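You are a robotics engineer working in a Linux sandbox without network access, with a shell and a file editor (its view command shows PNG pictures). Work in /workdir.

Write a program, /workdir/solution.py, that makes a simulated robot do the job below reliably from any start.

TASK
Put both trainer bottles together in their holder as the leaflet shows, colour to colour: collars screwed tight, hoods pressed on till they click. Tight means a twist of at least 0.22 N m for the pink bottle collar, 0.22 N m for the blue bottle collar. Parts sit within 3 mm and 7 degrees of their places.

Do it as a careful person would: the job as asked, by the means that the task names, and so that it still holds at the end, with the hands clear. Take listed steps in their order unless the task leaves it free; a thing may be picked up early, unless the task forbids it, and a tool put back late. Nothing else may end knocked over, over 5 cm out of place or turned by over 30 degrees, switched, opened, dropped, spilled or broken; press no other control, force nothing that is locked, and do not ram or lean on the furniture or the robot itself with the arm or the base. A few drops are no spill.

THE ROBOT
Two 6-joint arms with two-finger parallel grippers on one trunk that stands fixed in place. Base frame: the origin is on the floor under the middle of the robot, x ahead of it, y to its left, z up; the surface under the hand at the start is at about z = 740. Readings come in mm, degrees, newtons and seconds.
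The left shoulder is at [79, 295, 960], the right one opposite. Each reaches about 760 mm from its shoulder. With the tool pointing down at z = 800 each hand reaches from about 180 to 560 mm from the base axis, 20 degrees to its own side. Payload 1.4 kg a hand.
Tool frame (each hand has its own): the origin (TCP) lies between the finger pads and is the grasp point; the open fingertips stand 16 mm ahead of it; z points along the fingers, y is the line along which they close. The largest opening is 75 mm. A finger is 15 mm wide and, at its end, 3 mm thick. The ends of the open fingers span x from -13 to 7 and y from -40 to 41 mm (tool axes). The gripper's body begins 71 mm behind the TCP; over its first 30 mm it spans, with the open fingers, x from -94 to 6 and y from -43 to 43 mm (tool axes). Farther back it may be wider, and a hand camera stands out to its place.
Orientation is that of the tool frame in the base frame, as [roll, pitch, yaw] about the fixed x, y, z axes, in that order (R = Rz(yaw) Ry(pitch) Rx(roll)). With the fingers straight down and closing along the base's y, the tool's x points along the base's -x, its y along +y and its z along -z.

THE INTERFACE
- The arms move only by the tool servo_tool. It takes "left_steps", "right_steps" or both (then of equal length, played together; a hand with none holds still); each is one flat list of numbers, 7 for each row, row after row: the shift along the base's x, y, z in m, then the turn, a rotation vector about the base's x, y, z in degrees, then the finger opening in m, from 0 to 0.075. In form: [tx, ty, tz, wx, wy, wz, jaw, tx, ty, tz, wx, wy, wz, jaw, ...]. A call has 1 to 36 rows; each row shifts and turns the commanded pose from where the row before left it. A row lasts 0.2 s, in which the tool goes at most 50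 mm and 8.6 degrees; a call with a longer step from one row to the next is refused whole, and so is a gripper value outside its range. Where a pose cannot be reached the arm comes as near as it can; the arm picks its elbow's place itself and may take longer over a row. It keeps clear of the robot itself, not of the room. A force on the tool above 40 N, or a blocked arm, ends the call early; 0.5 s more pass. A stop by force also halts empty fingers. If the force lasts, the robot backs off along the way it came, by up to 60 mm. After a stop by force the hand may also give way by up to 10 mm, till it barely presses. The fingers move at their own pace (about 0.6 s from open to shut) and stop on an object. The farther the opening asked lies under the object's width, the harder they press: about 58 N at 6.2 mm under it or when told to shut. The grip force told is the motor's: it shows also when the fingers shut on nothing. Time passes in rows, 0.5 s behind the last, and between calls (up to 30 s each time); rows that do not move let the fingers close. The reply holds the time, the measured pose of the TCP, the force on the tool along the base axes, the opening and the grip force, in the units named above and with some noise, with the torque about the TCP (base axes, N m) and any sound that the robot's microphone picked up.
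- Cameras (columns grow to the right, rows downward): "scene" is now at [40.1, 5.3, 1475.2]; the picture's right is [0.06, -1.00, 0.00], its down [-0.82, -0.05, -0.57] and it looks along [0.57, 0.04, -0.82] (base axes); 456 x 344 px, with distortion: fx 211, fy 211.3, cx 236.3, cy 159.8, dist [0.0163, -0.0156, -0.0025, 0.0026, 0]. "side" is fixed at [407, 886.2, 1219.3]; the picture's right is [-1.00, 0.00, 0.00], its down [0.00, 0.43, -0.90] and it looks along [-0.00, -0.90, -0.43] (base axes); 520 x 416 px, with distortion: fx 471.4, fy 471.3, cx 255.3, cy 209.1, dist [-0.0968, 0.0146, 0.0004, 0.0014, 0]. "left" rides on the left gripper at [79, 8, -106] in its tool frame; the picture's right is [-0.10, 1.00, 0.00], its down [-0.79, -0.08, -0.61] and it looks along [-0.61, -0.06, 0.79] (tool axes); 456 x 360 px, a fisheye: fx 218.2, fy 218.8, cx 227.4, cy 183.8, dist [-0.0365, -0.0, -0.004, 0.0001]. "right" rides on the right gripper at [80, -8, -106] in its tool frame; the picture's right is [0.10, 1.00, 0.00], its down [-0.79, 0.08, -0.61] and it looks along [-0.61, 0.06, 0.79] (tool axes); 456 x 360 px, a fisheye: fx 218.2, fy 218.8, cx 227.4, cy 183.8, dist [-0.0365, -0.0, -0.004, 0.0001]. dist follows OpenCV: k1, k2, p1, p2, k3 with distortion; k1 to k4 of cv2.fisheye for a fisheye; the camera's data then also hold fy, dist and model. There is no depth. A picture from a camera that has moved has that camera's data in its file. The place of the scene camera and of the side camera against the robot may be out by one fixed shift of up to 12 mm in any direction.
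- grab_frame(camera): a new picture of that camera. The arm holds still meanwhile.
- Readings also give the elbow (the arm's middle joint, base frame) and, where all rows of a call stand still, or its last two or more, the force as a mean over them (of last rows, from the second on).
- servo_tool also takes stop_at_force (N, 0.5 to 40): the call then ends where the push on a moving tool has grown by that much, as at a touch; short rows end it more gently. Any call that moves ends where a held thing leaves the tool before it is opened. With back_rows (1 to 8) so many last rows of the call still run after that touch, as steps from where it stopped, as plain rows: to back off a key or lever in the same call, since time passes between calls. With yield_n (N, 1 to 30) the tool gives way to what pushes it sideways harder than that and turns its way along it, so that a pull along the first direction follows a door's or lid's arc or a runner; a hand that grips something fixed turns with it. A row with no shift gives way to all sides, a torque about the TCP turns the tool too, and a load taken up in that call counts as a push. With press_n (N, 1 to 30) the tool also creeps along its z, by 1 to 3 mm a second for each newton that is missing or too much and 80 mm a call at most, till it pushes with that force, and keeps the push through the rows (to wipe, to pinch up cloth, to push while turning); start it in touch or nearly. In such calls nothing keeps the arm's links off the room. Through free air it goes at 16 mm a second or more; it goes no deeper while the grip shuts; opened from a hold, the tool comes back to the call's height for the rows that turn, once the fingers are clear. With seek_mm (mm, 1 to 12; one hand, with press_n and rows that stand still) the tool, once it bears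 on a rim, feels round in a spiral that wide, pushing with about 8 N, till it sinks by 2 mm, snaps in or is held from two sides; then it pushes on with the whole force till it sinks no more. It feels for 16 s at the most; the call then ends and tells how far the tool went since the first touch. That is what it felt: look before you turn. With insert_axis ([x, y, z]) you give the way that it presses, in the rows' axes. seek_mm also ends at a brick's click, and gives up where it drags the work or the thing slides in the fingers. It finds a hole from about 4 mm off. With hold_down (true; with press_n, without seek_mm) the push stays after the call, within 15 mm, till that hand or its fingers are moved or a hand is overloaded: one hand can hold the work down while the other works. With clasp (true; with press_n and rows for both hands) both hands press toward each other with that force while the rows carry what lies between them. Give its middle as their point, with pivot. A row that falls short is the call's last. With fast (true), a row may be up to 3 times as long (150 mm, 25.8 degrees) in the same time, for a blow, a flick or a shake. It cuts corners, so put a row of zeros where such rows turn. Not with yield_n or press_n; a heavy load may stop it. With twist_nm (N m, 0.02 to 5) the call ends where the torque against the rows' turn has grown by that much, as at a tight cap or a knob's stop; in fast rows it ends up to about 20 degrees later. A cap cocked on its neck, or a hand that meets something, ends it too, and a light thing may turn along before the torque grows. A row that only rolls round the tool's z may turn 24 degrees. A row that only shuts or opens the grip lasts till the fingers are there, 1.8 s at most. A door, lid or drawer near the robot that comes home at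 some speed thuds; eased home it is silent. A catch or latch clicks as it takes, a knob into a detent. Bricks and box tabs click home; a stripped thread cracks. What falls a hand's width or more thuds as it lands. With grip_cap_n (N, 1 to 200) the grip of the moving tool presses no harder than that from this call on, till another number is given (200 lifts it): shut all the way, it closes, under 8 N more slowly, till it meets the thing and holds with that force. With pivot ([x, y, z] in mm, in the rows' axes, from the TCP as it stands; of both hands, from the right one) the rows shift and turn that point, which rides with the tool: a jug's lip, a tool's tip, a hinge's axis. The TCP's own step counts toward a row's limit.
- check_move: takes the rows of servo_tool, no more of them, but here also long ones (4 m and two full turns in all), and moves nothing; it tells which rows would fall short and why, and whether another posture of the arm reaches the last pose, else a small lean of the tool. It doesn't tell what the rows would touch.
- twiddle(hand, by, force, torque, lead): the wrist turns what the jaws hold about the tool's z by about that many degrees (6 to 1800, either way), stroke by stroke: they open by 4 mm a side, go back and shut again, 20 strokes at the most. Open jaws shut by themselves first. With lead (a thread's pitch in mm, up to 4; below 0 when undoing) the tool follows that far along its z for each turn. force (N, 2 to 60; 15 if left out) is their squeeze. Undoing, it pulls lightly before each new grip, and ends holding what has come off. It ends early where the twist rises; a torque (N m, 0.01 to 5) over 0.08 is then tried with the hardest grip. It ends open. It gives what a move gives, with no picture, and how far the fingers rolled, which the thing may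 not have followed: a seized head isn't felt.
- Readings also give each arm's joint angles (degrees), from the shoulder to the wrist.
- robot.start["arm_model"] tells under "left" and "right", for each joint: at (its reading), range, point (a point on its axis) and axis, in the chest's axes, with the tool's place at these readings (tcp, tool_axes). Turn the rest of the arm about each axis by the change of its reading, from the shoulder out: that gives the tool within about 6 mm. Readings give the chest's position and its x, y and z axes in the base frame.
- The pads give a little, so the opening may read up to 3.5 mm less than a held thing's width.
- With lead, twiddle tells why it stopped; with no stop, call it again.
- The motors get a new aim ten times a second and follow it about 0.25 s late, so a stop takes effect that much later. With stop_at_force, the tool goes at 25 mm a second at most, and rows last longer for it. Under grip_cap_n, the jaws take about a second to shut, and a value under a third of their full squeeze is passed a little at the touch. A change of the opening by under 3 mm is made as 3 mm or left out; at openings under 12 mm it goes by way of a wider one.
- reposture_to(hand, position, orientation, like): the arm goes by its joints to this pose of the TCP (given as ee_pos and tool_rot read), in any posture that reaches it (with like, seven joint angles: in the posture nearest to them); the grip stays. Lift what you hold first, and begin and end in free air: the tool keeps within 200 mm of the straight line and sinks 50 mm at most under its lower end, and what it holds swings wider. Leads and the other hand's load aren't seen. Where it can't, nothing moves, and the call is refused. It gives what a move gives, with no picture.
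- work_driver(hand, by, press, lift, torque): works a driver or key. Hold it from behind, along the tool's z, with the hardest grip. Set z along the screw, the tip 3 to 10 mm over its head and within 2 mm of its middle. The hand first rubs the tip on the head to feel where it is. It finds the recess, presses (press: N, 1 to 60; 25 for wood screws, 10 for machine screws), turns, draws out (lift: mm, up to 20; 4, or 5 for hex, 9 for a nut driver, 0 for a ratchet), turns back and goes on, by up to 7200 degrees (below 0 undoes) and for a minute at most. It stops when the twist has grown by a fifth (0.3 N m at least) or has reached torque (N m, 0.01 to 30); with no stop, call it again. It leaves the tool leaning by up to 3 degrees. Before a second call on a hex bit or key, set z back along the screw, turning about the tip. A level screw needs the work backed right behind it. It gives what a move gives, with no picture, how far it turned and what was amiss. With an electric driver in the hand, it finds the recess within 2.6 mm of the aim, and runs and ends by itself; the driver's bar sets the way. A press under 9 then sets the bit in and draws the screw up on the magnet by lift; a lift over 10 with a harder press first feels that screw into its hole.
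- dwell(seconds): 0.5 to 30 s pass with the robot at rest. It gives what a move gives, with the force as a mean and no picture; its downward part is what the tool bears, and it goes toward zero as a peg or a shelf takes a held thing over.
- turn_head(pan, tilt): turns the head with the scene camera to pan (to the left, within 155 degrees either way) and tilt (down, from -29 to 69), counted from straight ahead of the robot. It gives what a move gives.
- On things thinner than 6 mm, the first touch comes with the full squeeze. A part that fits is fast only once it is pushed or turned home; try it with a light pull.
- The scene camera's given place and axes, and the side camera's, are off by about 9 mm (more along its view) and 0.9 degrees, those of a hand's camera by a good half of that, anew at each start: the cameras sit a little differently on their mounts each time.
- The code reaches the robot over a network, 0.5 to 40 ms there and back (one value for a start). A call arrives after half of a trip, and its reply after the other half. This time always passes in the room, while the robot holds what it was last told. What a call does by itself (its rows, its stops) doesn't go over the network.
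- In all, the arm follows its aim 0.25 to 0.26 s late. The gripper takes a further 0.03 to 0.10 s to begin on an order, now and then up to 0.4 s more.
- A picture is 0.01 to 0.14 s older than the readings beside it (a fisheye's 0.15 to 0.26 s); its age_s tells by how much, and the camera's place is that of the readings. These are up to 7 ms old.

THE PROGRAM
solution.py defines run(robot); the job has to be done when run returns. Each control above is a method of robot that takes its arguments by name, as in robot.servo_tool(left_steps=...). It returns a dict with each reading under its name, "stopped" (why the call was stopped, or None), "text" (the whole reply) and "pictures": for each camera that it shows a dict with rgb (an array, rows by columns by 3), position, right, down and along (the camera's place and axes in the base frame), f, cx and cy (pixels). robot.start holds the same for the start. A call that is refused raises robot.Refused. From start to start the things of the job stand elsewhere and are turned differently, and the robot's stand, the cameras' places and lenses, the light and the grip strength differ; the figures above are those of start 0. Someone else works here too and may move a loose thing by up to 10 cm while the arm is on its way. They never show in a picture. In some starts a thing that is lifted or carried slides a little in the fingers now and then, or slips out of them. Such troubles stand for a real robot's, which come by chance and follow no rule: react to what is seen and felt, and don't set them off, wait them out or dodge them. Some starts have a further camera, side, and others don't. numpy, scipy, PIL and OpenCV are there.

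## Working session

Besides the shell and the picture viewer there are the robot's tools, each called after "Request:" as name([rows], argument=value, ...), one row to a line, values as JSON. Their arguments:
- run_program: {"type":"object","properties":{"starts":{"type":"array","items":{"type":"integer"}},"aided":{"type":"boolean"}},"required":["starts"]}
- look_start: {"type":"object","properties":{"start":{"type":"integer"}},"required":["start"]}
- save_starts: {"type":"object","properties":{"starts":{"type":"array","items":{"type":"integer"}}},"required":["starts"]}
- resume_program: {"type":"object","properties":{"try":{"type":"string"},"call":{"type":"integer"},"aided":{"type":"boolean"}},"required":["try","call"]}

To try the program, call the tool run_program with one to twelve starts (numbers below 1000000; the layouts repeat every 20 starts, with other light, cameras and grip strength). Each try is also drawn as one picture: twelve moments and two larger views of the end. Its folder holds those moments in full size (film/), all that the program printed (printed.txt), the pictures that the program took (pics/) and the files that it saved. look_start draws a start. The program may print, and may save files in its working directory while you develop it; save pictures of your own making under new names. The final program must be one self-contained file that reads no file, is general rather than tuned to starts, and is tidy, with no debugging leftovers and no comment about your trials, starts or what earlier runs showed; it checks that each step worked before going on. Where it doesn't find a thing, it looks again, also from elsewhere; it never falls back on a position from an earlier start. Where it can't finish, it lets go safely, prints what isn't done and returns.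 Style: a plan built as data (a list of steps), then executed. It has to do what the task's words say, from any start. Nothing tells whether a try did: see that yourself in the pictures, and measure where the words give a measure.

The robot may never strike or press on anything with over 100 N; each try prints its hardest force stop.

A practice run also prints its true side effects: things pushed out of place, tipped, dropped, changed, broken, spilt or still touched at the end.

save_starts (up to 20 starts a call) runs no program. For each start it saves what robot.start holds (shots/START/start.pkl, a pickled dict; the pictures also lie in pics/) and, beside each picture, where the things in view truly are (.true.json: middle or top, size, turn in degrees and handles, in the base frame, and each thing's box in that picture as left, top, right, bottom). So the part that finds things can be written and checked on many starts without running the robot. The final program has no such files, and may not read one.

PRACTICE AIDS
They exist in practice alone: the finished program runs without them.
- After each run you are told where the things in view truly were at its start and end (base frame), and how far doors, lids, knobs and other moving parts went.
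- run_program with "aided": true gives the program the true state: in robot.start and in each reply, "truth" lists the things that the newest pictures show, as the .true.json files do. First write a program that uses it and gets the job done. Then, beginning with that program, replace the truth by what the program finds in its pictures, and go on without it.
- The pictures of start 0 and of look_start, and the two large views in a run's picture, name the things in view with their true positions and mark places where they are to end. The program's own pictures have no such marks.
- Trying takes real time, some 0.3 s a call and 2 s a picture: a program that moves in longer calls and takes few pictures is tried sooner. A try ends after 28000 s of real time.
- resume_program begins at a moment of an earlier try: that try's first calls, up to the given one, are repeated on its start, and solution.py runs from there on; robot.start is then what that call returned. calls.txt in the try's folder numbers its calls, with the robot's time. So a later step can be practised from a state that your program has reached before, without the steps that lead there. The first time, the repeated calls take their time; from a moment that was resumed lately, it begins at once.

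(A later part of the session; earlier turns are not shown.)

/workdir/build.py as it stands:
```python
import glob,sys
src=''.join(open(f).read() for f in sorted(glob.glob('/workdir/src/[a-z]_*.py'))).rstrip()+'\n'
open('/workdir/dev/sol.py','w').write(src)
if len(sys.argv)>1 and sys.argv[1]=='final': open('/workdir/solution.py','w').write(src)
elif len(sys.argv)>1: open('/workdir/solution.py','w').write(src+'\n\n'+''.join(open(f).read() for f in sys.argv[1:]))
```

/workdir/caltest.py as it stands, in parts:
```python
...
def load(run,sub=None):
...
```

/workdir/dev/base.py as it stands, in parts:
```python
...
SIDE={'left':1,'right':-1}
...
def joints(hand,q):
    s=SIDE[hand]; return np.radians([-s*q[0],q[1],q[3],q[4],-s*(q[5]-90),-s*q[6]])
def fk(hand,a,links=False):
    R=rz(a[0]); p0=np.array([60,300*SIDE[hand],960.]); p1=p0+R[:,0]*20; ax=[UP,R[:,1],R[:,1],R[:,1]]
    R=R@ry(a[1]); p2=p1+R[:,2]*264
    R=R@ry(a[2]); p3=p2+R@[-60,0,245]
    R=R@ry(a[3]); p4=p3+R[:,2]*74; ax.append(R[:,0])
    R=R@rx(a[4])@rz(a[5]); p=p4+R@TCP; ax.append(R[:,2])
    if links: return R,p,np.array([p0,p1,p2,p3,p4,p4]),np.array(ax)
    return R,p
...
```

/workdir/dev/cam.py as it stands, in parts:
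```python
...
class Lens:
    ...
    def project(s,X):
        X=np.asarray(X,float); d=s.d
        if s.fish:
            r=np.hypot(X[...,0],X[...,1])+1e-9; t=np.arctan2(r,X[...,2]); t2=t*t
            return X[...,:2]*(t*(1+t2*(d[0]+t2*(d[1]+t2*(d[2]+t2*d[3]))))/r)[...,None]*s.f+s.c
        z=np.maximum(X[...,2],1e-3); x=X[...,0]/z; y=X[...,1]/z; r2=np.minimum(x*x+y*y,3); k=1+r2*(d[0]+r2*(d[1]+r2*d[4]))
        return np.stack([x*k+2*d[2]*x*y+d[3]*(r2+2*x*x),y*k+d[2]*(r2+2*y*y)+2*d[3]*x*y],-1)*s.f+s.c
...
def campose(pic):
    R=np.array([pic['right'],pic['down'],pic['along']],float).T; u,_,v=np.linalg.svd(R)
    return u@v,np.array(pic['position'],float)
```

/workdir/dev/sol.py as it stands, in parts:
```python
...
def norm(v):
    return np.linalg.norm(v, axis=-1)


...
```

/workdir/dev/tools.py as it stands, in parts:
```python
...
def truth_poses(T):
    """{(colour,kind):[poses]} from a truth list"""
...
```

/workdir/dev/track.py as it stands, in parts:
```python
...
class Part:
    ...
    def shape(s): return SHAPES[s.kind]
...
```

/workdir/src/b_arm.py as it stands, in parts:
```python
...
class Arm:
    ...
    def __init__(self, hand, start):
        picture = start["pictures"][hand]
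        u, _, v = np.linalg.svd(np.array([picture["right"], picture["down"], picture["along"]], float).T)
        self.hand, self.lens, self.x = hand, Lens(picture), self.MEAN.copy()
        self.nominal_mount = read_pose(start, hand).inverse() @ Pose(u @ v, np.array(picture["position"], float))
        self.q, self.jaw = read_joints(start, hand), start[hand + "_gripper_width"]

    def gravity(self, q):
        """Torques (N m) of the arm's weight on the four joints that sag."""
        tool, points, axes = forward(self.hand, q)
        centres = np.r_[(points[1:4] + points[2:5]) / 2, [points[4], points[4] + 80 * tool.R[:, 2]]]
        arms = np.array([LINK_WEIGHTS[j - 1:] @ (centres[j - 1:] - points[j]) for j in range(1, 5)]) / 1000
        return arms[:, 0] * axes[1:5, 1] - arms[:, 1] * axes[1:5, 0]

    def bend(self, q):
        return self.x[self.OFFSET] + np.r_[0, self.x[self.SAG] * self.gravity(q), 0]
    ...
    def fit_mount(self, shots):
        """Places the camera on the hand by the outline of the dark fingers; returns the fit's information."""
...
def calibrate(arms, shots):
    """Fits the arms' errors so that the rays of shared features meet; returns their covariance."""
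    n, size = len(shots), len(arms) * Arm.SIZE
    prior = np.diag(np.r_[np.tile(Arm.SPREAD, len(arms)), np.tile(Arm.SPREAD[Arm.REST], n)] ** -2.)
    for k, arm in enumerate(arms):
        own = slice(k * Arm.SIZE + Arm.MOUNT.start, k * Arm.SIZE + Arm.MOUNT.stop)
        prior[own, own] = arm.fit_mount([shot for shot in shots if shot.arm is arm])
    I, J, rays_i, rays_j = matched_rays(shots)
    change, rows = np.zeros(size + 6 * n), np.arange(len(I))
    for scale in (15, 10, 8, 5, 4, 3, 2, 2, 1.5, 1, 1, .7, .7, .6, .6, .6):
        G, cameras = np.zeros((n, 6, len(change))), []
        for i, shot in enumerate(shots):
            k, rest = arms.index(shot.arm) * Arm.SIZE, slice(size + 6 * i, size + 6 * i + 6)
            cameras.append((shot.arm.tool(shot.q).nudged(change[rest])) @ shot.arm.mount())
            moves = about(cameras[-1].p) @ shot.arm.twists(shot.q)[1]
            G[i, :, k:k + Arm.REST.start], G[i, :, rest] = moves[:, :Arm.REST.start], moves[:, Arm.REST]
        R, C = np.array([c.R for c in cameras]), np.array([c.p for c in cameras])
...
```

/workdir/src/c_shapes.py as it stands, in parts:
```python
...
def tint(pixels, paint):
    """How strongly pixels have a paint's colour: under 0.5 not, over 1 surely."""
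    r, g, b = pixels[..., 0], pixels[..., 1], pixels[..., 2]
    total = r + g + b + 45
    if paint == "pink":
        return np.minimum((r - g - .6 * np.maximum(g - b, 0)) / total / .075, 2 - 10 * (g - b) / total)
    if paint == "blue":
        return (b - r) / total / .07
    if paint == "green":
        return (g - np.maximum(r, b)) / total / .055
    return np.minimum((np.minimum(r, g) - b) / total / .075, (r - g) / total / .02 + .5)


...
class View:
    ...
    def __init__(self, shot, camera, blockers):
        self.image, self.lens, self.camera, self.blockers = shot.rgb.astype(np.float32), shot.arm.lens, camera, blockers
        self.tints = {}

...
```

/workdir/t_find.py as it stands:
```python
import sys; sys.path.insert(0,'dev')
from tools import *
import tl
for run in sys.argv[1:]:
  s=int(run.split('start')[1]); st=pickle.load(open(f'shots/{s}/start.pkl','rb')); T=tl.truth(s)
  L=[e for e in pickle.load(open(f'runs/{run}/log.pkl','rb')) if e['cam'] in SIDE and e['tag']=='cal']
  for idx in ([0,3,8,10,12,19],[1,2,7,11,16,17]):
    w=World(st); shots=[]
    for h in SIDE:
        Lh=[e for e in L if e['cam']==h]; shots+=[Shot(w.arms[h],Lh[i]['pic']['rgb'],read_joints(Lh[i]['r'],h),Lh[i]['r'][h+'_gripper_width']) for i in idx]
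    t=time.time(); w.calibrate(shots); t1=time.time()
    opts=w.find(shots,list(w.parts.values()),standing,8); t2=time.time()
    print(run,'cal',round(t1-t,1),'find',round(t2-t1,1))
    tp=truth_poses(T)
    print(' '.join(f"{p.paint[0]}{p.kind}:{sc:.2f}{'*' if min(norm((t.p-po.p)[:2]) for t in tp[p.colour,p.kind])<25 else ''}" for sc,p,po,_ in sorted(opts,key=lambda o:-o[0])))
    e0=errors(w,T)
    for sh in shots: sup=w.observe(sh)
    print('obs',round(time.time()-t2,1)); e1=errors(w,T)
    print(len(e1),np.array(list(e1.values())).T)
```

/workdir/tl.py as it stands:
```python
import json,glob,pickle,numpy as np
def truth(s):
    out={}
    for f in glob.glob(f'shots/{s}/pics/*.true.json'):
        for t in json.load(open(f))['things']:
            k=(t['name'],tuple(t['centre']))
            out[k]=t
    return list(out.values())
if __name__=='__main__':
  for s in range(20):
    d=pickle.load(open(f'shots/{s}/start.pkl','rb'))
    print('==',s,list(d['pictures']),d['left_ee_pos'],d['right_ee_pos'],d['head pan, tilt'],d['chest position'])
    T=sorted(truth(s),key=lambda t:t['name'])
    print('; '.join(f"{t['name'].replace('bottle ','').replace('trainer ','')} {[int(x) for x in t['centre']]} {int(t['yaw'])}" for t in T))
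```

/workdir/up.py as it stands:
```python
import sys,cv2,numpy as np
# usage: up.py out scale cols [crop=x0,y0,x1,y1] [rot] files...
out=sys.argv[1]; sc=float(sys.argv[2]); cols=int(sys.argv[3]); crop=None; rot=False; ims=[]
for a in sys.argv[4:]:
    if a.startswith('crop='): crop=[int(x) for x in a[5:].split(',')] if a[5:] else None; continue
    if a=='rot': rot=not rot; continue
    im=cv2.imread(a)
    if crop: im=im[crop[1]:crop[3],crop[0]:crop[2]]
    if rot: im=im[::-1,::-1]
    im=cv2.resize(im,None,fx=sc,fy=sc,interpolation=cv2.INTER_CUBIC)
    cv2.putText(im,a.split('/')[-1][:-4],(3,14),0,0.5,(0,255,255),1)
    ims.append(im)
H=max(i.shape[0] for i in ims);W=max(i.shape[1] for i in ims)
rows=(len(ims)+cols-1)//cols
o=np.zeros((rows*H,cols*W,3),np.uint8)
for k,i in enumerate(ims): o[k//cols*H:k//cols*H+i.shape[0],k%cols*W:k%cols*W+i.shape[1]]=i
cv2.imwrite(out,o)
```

View /workdir/v/a.png

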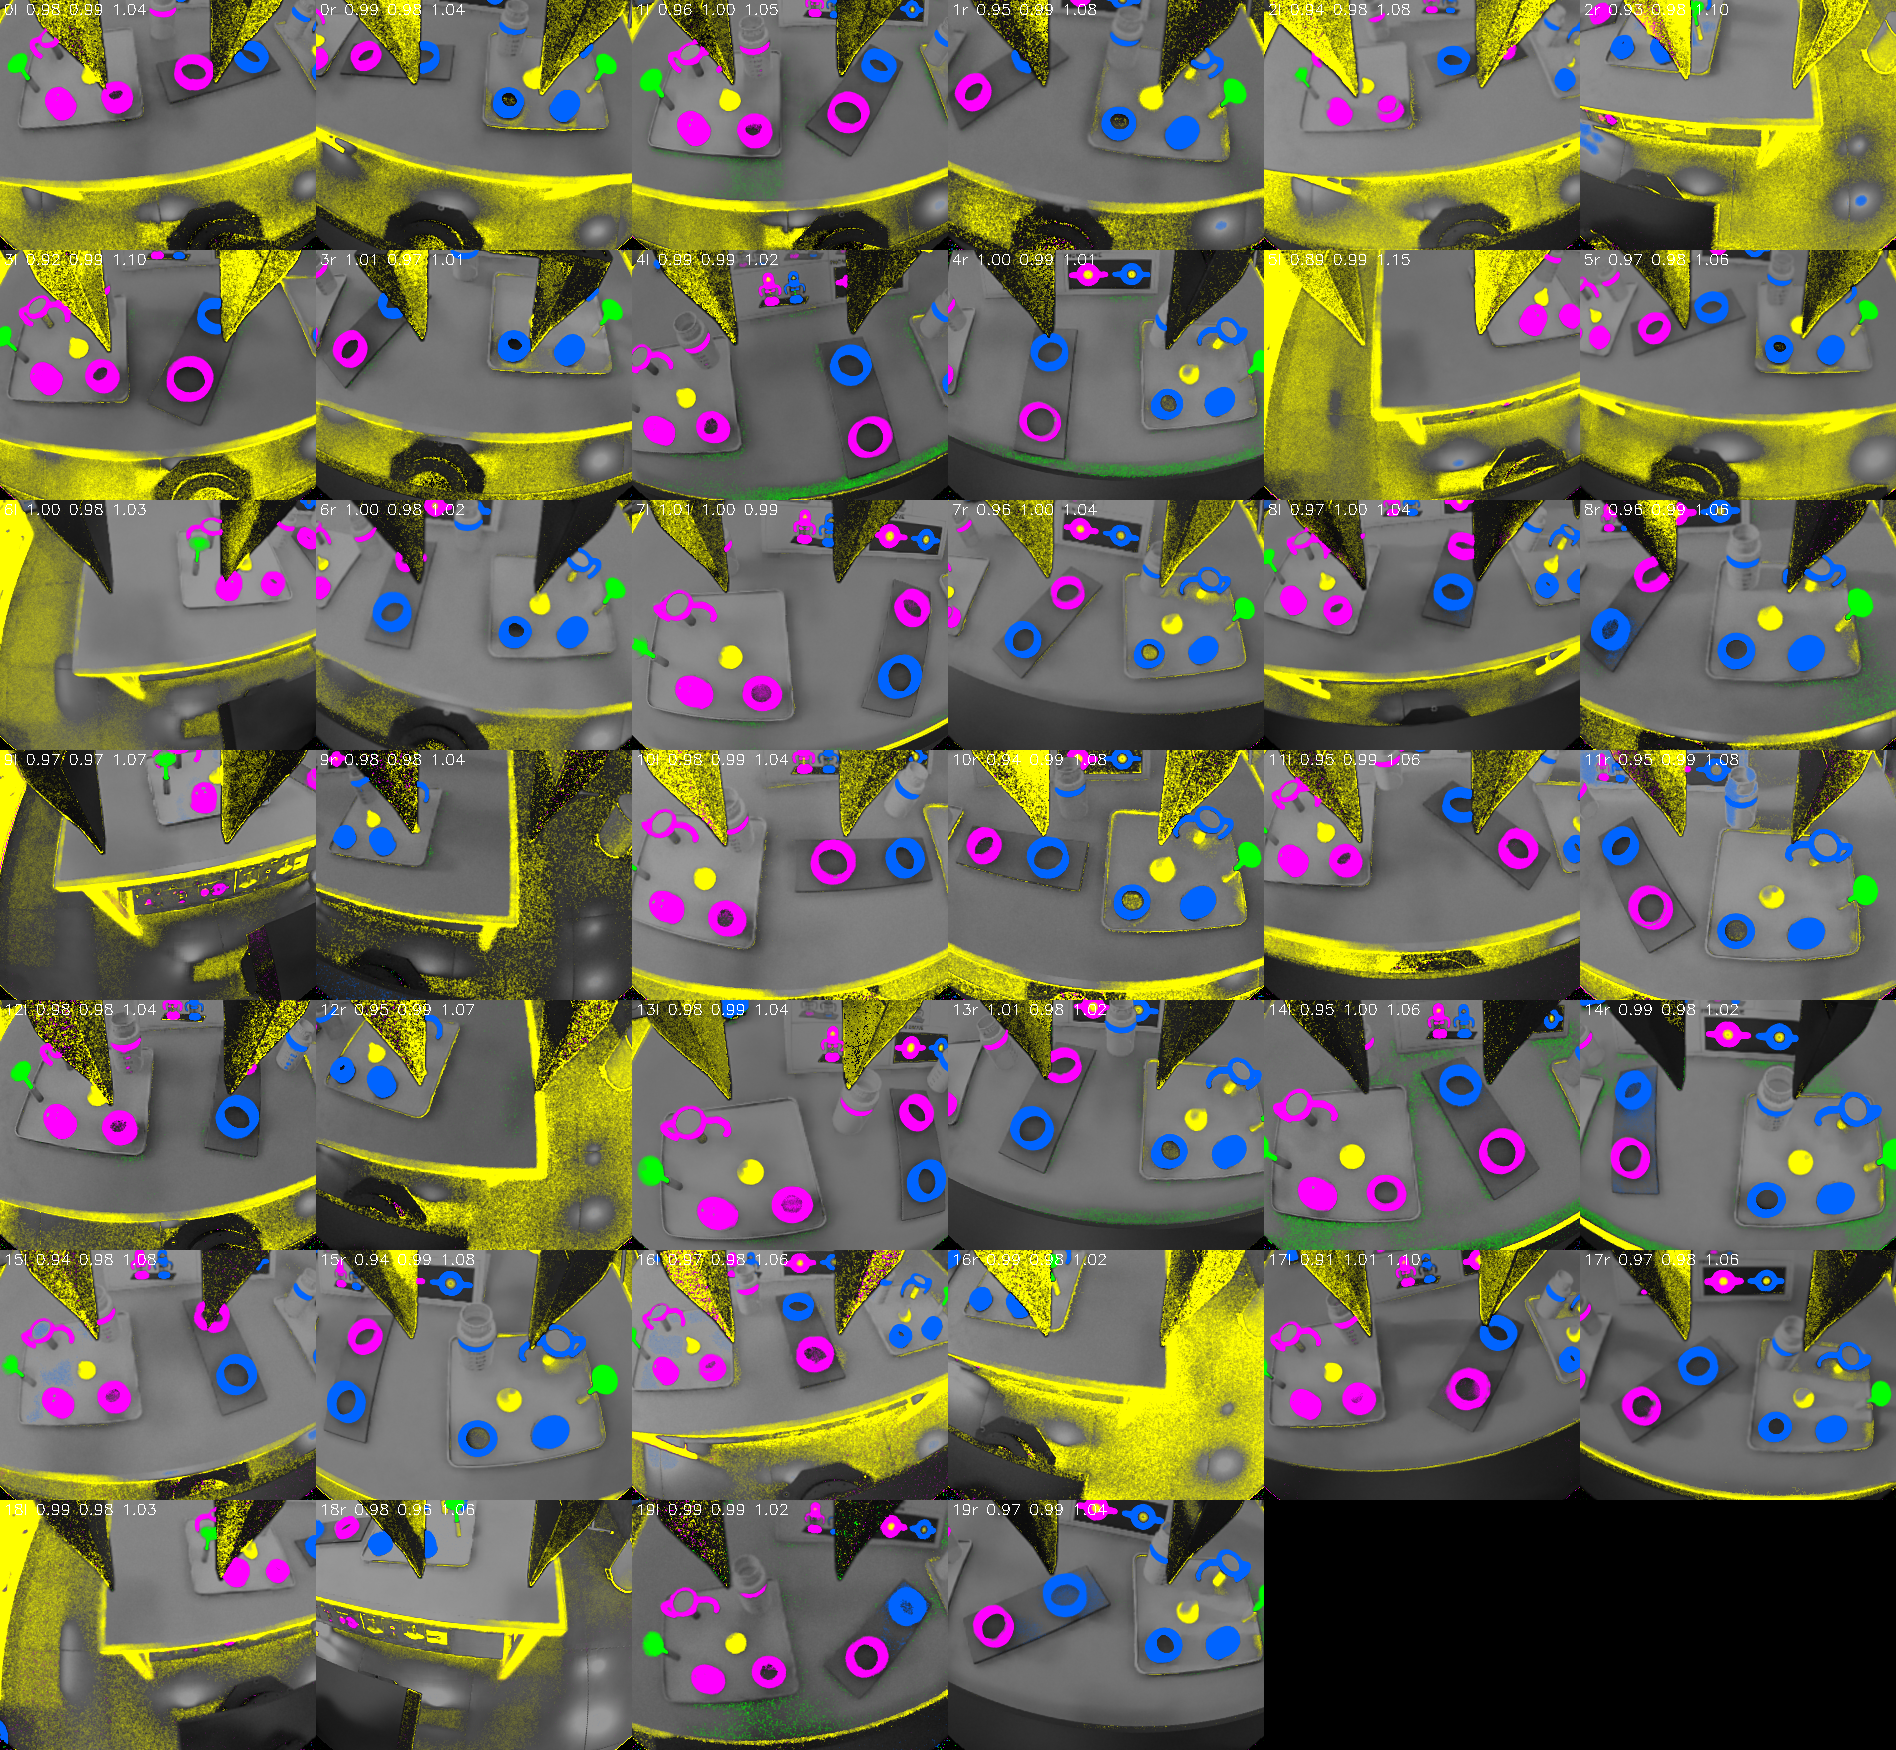

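```bash
cd /workdir; python3 - <<'E'
s=open('src/c_shapes.py').read()
s=s.replace("return np.minimum((np.minimum(r, g) - b) / total / .075, (r - g) / total / .02 + .5)","return np.min([(np.minimum(r, g) - b) / total / .075, (r - g) / total / .02 + .5, (r - 40) / 35], 0)")
s=s.replace("""        self.image, self.lens, self.camera, self.blockers = shot.rgb.astype(np.float32), shot.arm.lens, camera, blockers
        self.tints = {}""","""        self.image, self.lens = shot.rgb * shot.arm.white_balance, shot.arm.lens
        self.camera, self.blockers, self.tints = camera, blockers, {}""")
open('src/c_shapes.py','w').write(s)
s=open('src/b_arm.py').read()
s=s.replace("""start[hand + "_gripper_width"]

""","""start[hand + "_gripper_width"]
        self.white_balance = np.ones(3, np.float32)

    def fit_white_balance(self, shots):
        pixels = np.concatenate([shot.rgb[::3, ::3].reshape(-1, 3) for shot in shots])
        pixels = pixels[pixels.max(1) < 250]
        white = pixels[pixels.min(1) >= np.percentile(pixels.min(1), 92)].mean(0)
        self.white_balance = (white.mean() / white).astype(np.float32)

""",1)
s=s.replace("""        prior[own, own] = arm.fit_mount([shot for shot in shots if shot.arm is arm])
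""","""        prior[own, own] = arm.fit_mount([shot for shot in shots if shot.arm is arm])
        arm.fit_white_balance([shot for shot in shots if shot.arm is arm])
""")
open('src/b_arm.py','w').write(s)
E
python3 build.py; OMP_NUM_THREADS=1 python3 t_find.py 004_start1 | cut -c1-420; python3 - <<'E'
import sys; sys.path.insert(0,'dev')
from tools import *
import tl
names=set()
for s in range(20):
    T=tl.truth(s); tp=truth_poses(T); names|={t['name'] for t in T}
    L=[t for t in T if 'leaflet' in t['name']][0]
    print(s,L['centre'],L['size'],L['yaw'],'| wells',tp['pink','well'][0].p[:2],tp['blue','well'][0].p[:2],'bottles',tp['pink','bottle'][0].p[:2],tp['blue','bottle'][0].p[:2],'rings',tp['pink','ring'][0].p[:2],tp['blue','ring'][0].p[:2])
print(names)
E
```

```text
004_start1 cal 1.1 find 6.2
yteat:0.88* gstraw:0.87* bring:0.83* yteat:0.83* bwell:0.82* pcollar:0.81* pwell:0.79* phood:0.79* gstraw:0.78* pring:0.78* bcollar:0.75* bbottle:0.73* bbottle:0.70* pbottle:0.69* pbottle:0.69* bbottle:0.69* bhood:0.68* pbottle:0.68* pbottle:0.68* bhood:0.67* bhood:0.66* bhood:0.64* bhood:0.63 bhood:0.60* pcollar:0.54 bbottle:0.54* bhood:0.52 pbottle:0.47 gstraw:0.46* bhood:0.46 bcollar:0.45 bhood:0.41 bhood:0.39 bho
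obs 0.9
14 [[ -2.    3.    0.9   1.4   0.3   0.1   0.3  -3.   -5.5  -7.4  -9.1  -7.   -5.6  -9.1]
 [ -8.   -9.4  -9.4  -8.3  -7.6  -6.8  -7.5  -8.7  -9.  -10.6  -8.8  -9.6  -8.6  -8.3]
 [  0.4  -2.2  -0.2  -0.5   0.3   1.1   0.1   0.3   0.1   0.2  -0.5  -0.    0.9  -0.3]
 [  0.6   0.1  -0.3   0.6   2.1   0.2   1.5   0.5   0.6  -0.9   0.4   1.3   0.4   1.8]]
004_start1 cal 1.0 find 6.6
pcollar:0.88* gstraw:0.85* yteat:0.83* bring:0.82* yteat:0.82* gstraw:0.82* gstraw:0.81* yteat:0.81* pwell:0.80* phood:0.80* pring:0.80* pbottle:0.79* bcollar:0.77* bwell:0.76* bhood:0.74* bhood:0.65 bhood:0.65 bbottle:0.65* bbottle:0.64* bbottle:0.64* bbottle:0.63* bbottle:0.60* bbottle:0.58* bbottle:0.57* pcollar:0.49 bring:0.46* bcollar:0.43 bcollar:0.40* bcollar:0.39 bhood:0.39 bhood:0.36 bcollar:0.30 bhood:0.29 
obs 1.0
14 [[ -1.8   2.8   2.7   2.6   1.8   1.1   1.8  -3.2  -6.3  -7.9 -10.3  -7.8  -6.4  -9.1]
 [ -8.   -8.7  -9.4  -8.1  -7.8  -6.9  -7.7  -9.4  -9.1 -10.9  -8.7  -9.7  -8.7  -8.5]
 [  0.8  -1.3  -0.2  -0.2  -0.2   0.9  -0.2   0.4  -0.2  -0.1  -0.4  -0.2   1.2  -0.2]
 [  0.6   0.4  -0.6   1.3   1.8   0.2   1.8   0.7   0.5  -0.7   1.3   0.6   0.6   1.6]]Traceback (most recent call last):
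  File "<stdin>", line 7, in <module>
IndexError: list index out of range
```

```bash
cd /workdir; python3 - <<'E'
import sys; sys.path.insert(0,'dev')
from tools import *
import tl
names=set()
for s in range(20):
    T=tl.truth(s); tp=truth_poses(T); names|={t['name'] for t in T}
    L=[t for t in T if t['size'][0]>400 or t['size'][1]>400][0]
    print(s,L['centre'],L['size'],L['yaw'],'| wells',tp['pink','well'][0].p[:2],tp['blue','well'][0].p[:2],'bottles',tp['pink','bottle'][0].p[:2],tp['blue','bottle'][0].p[:2],'rings',tp['pink','ring'][0].p[:2],tp['blue','ring'][0].p[:2])
print(names)
E
```

```text
Traceback (most recent call last):
  File "<stdin>", line 7, in <module>
IndexError: list index out of range
```

```bash
cd /workdir; python3 - <<'E'
import sys; sys.path.insert(0,'dev')
from tools import *
import tl
print({t['name'] for s in range(20) for t in tl.truth(s)})
for s in range(20):
    T=tl.truth(s); tp=truth_poses(T)
    L=[(t['centre'],t['size'],t['yaw']) for t in T if 'leaflet' in t['name']]
    print(s,L,'| wells',tp['pink','well'][0].p[:2],tp['blue','well'][0].p[:2],'bottles',tp['pink','bottle'][0].p[:2],tp['blue','bottle'][0].p[:2],'rings',tp['pink','ring'][0].p[:2],tp['blue','ring'][0].p[:2])
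E
```

```text
{'pink handle ring', 'wide teat', 'pink teat hood', 'vent straw', 'blue trainer bottle', 'blue teat hood', 'cream bottle tray', 'blue bottle collar', 'trainer bottle leaflet', 'pink trainer bottle', 'twin bottle holder', 'blue handle ring', 'white bottle tray', 'pink bottle collar'}
0 [] | wells [472.  134.4] [490.    5.6] bottles [599. 171.] [ 556. -162.] rings [561. 400.] [ 553. -283.]
1 [([724.0, 23.0, 873.0], [420.0, 193.0, 265.0], -89.0)] | wells [387.7 121.5] [484.3  34.5] bottles [501. 273.] [ 511. -137.] rings [492. 394.] [ 488. -270.]
2 [] | wells [547.5 -56.6] [520.5  70.6] bottles [644. 238.] [ 566. -202.] rings [545. 335.] [ 547. -321.]
3 [([727.0, -2.0, 873.0], [420.0, 193.0, 265.0], -90.0)] | wells [357.7  91.5] [470.3  26.5] bottles [509. 237.] [ 575. -100.] rings [491. 356.] [ 520. -327.]
4 [([611.0, 56.0, 873.0], [420.0, 193.0, 265.0], -84.0)] | wells [235.   40.7] [365.   45.3] bottles [414. 301.] [ 418. -166.] rings [387. 419.] [ 407. -287.]
5 [] | wells [456.5 -37.6] [ 513.5 -154.4] bottles [557. 105.] [ 558. -295.] rings [547. 225.] [ 545. -415.]
6 [] | wells [495.6  58.8] [366.4  45.2] bottles [502. 166.] [570. -49.] rings [507. 360.] [ 511. -276.]
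7 [([611.0, 38.0, 873.0], [420.0, 193.0, 265.0], -98.0)] | wells [376.9  -5.5] [263.1  57.5] bottles [513. 332.] [ 418. -175.] rings [395. 385.] [ 403. -281.]
8 [([720.0, -19.0, 873.0], [420.0, 193.0, 265.0], -85.0)] | wells [509.3 -60.3] [388.7 -11.7] bottles [499. 177.] [ 516. -228.] rings [512. 297.] [ 501. -348.]
9 [] | wells [436.8  85. ] [539.2 165. ] bottles [568. 323.] [ 557. -121.] rings [550. 443.] [ 545. -241.]
10 [([678.0, 25.0, 873.0], [420.0, 193.0, 265.0], -85.0)] | wells [398.5 113.8] [389.5 -15.8] bottles [452. 265.] [504. -40.] rings [453. 386.] [ 446. -275.]
11 [([681.0, -28.0, 873.0], [420.0, 193.0, 265.0], -89.0)] | wells [ 338.7 -110.5] [435.3 -23.5] bottles [517. 113.] [ 529. -233.] rings [454. 305.] [ 445. -365.]
12 [([725.0, 59.0, 873.0], [420.0, 193.0, 265.0], -88.0)] | wells [512.1  55.8] [389.9 100.2] bottles [523. 277.] [510. -65.] rings [523. 398.] [ 496. -297.]
13 [([626.0, 110.0, 873.0], [420.0, 193.0, 265.0], -91.0)] | wells [413.8  96.6] [286.2 121.4] bottles [427. 229.] [481.  -3.] rings [406. 470.] [ 391. -216.]
14 [([627.0, -79.0, 873.0], [420.0, 193.0, 265.0], -89.0)] | wells [305.8  -8. ] [430.2  30. ] bottles [506. 191.] [ 417. -224.] rings [395. 285.] [ 408. -344.]
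15 [([669.0, 0.0, 873.0], [420.0, 193.0, 265.0], -93.0)] | wells [467.8   4.5] [338.2  -4.5] bottles [473. 211.] [ 456. -204.] rings [457. 331.] [ 458. -324.]
16 [] | wells [419.1  60.6] [548.9  67.4] bottles [583. 177.] [ 558. -145.] rings [545. 385.] [ 545. -265.]
17 [([629.0, -10.0, 873.0], [420.0, 193.0, 265.0], -79.0)] | wells [277.9  21.6] [376.1 -63.6] bottles [420. 218.] [ 421. -213.] rings [398. 337.] [ 408. -333.]
18 [] | wells [ 486.9 -127.5] [471.1   1.5] bottles [552. 166.] [ 608. -152.] rings [547. 286.] [ 566. -376.]
19 [([616.0, 33.0, 873.0], [420.0, 193.0, 265.0], -98.0)] | wells [275.7 124.2] [350.3  17.8] bottles [410. 300.] [ 417. -136.] rings [388. 418.] [ 411. -256.]
```

```bash
cd /workdir; python3 up.py v/a.png 1.7 2 shots/4/pics/000_side.png shots/7/pics/000_side.png runs/005_start1/film/03_69s.png runs/005_start1/film/09_241s.png
```

```text
(no output)
```

View /workdir/v/a.png

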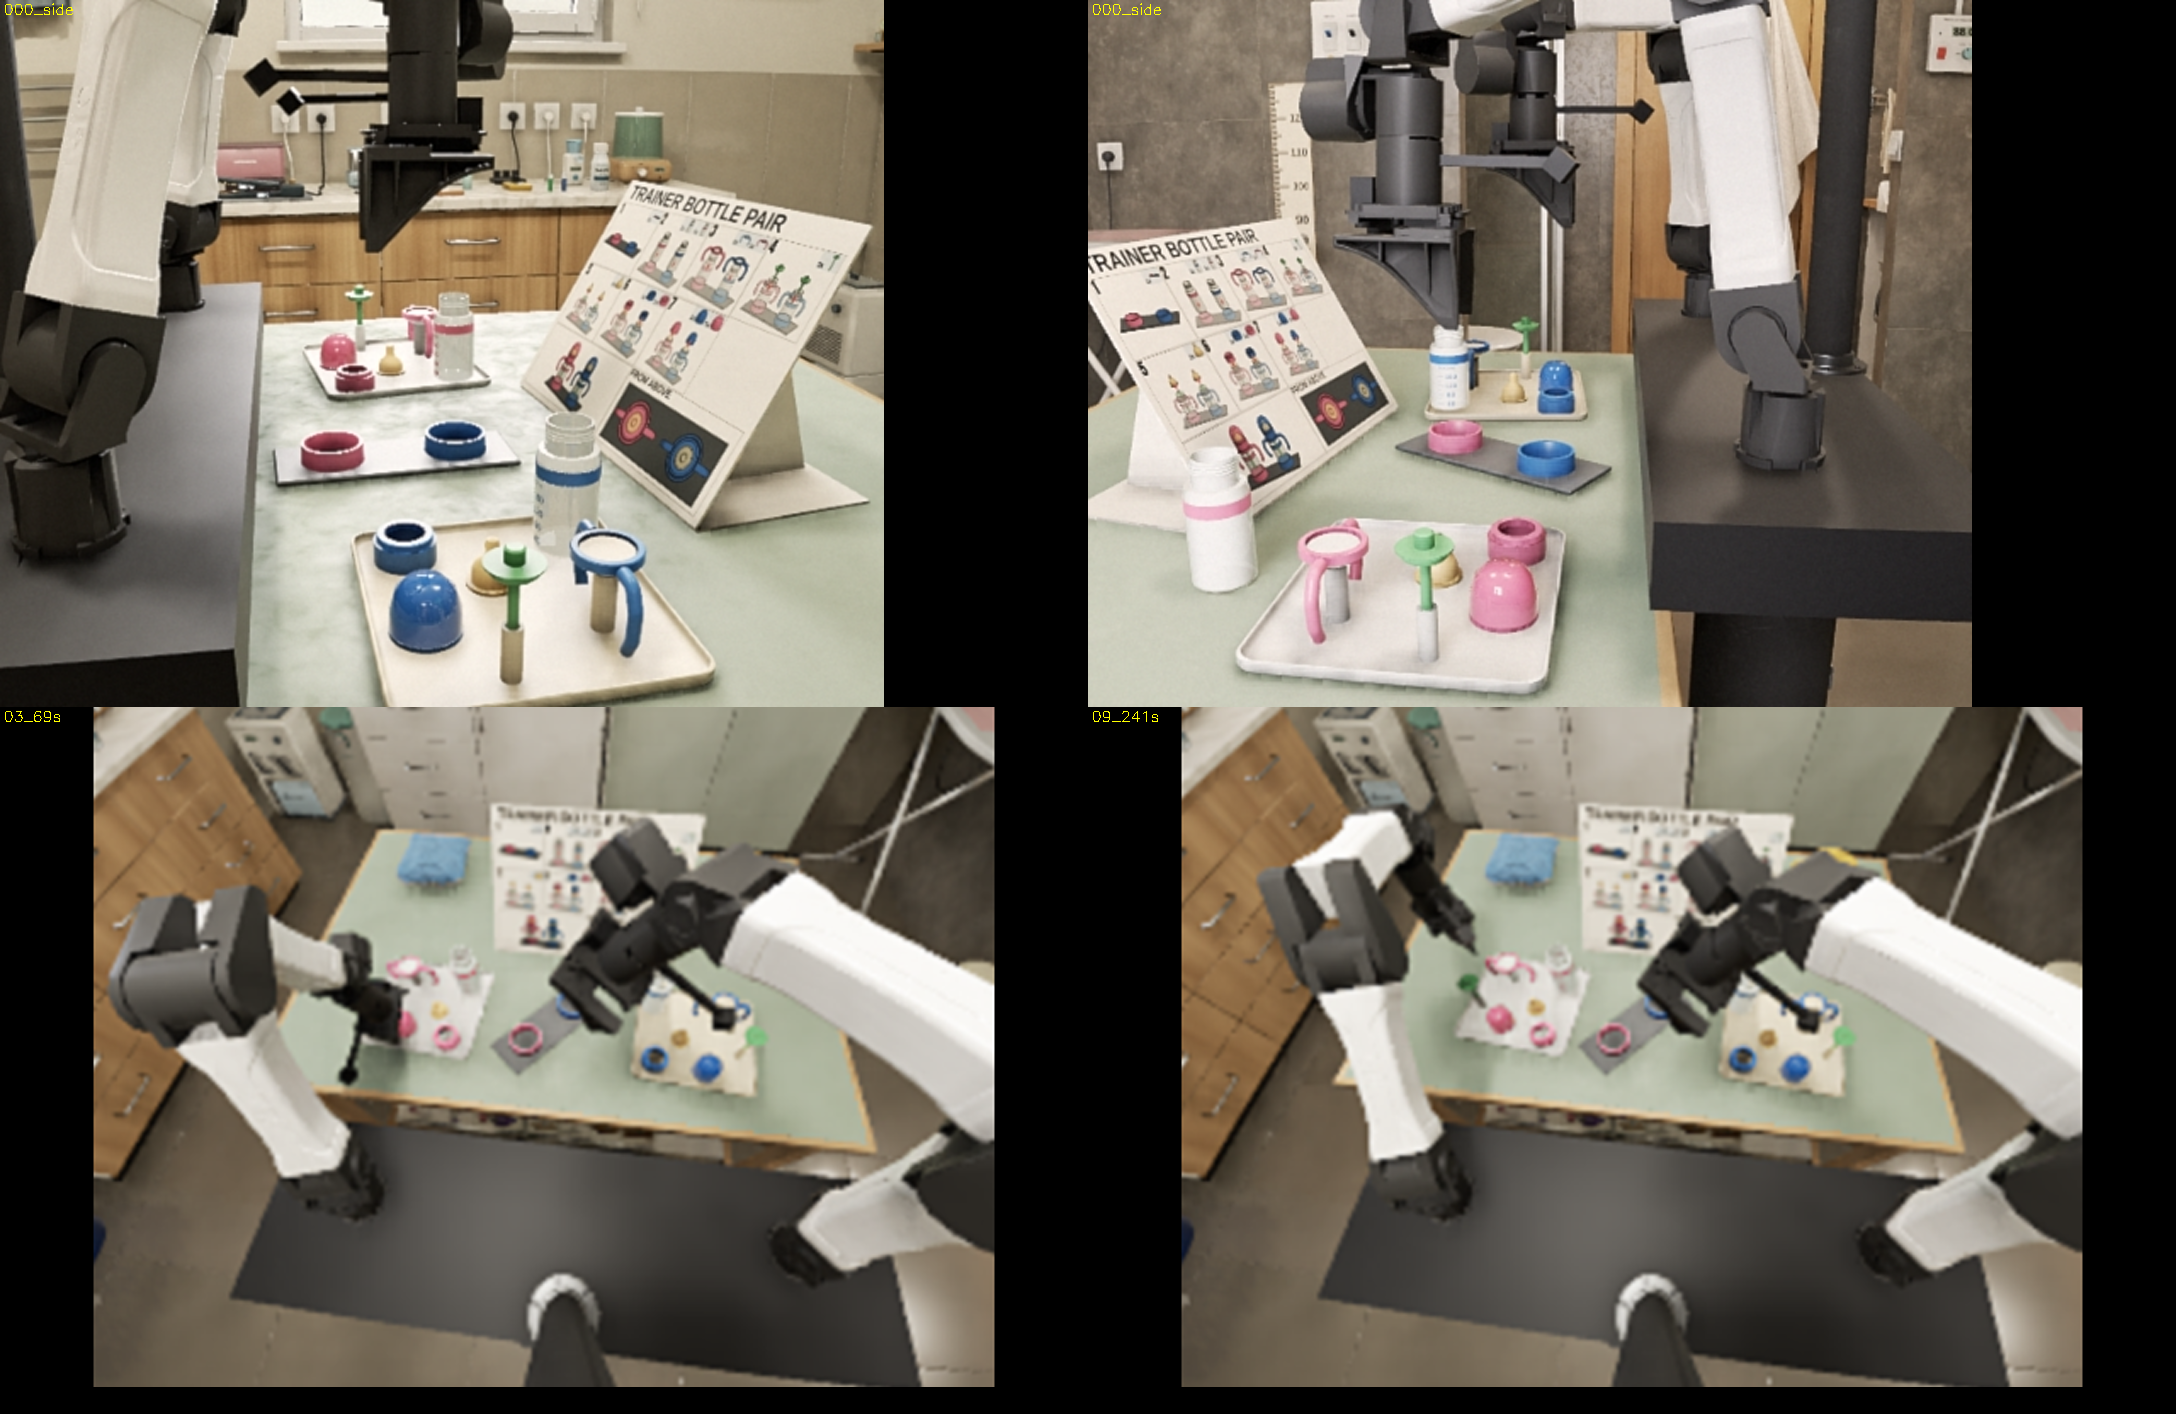

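```bash
cd /workdir; python3 - <<'E'
import sys; sys.path.insert(0,'dev')
import pickle,numpy as np,cv2
from cam import Lens,campose
from base import *
st=pickle.load(open('shots/7/start.pkl','rb')); ims=[]
for cam in('side','scene'):
    pic=st['pictures'][cam]; L=Lens(pic); R,C=campose(pic); im=cv2.resize(pic['rgb'][:,:,::-1],None,fx=2.2,fy=2.2,interpolation=cv2.INTER_CUBIC)
    def pt(X,c,r=2):
        u=L.project((np.array(X,float)-C)@R); d=np.linalg.norm(np.array(X)-C); cv2.circle(im,tuple((u*2.2).astype(int)),int(max(2,r*L.f[0]/d*2.2)),c,1)
    for y in range(-400,401,50):
        pt((180,y,893),(0,0,255)); pt((160,y,893),(0,255,0))
    for h in SIDE:
        Rt,p,pts,ax=fk(h,joints(h,st[h+'_joint angles']),True)
        for X,r in [((-44,0,-100),33),((-44,0,-135),35),((-44,0,-166),38),((-95,0,-166),38),((79,0,-106),18),((45,0,-106),8),((10,0,-106),8),((-80,0,-75),18),((-10,0,-75),18)]: pt(p+Rt@X,(255,255,0),r)
        for a,b,r in((1,2,42),(2,3,42),(3,4,42)):
            for t in np.linspace(0,1,6): pt(pts[a]+(pts[b]-pts[a])*t,(0,255,255),r)
    ims.append(im)
o=np.zeros((ims[0].shape[0],ims[0].shape[1]+ims[1].shape[1],3),np.uint8); o[:,:ims[0].shape[1]]=ims[0]; o[:ims[1].shape[0],ims[0].shape[1]:]=ims[1]; cv2.imwrite('v/a.png',o)
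E
```

```text
(no output)
```

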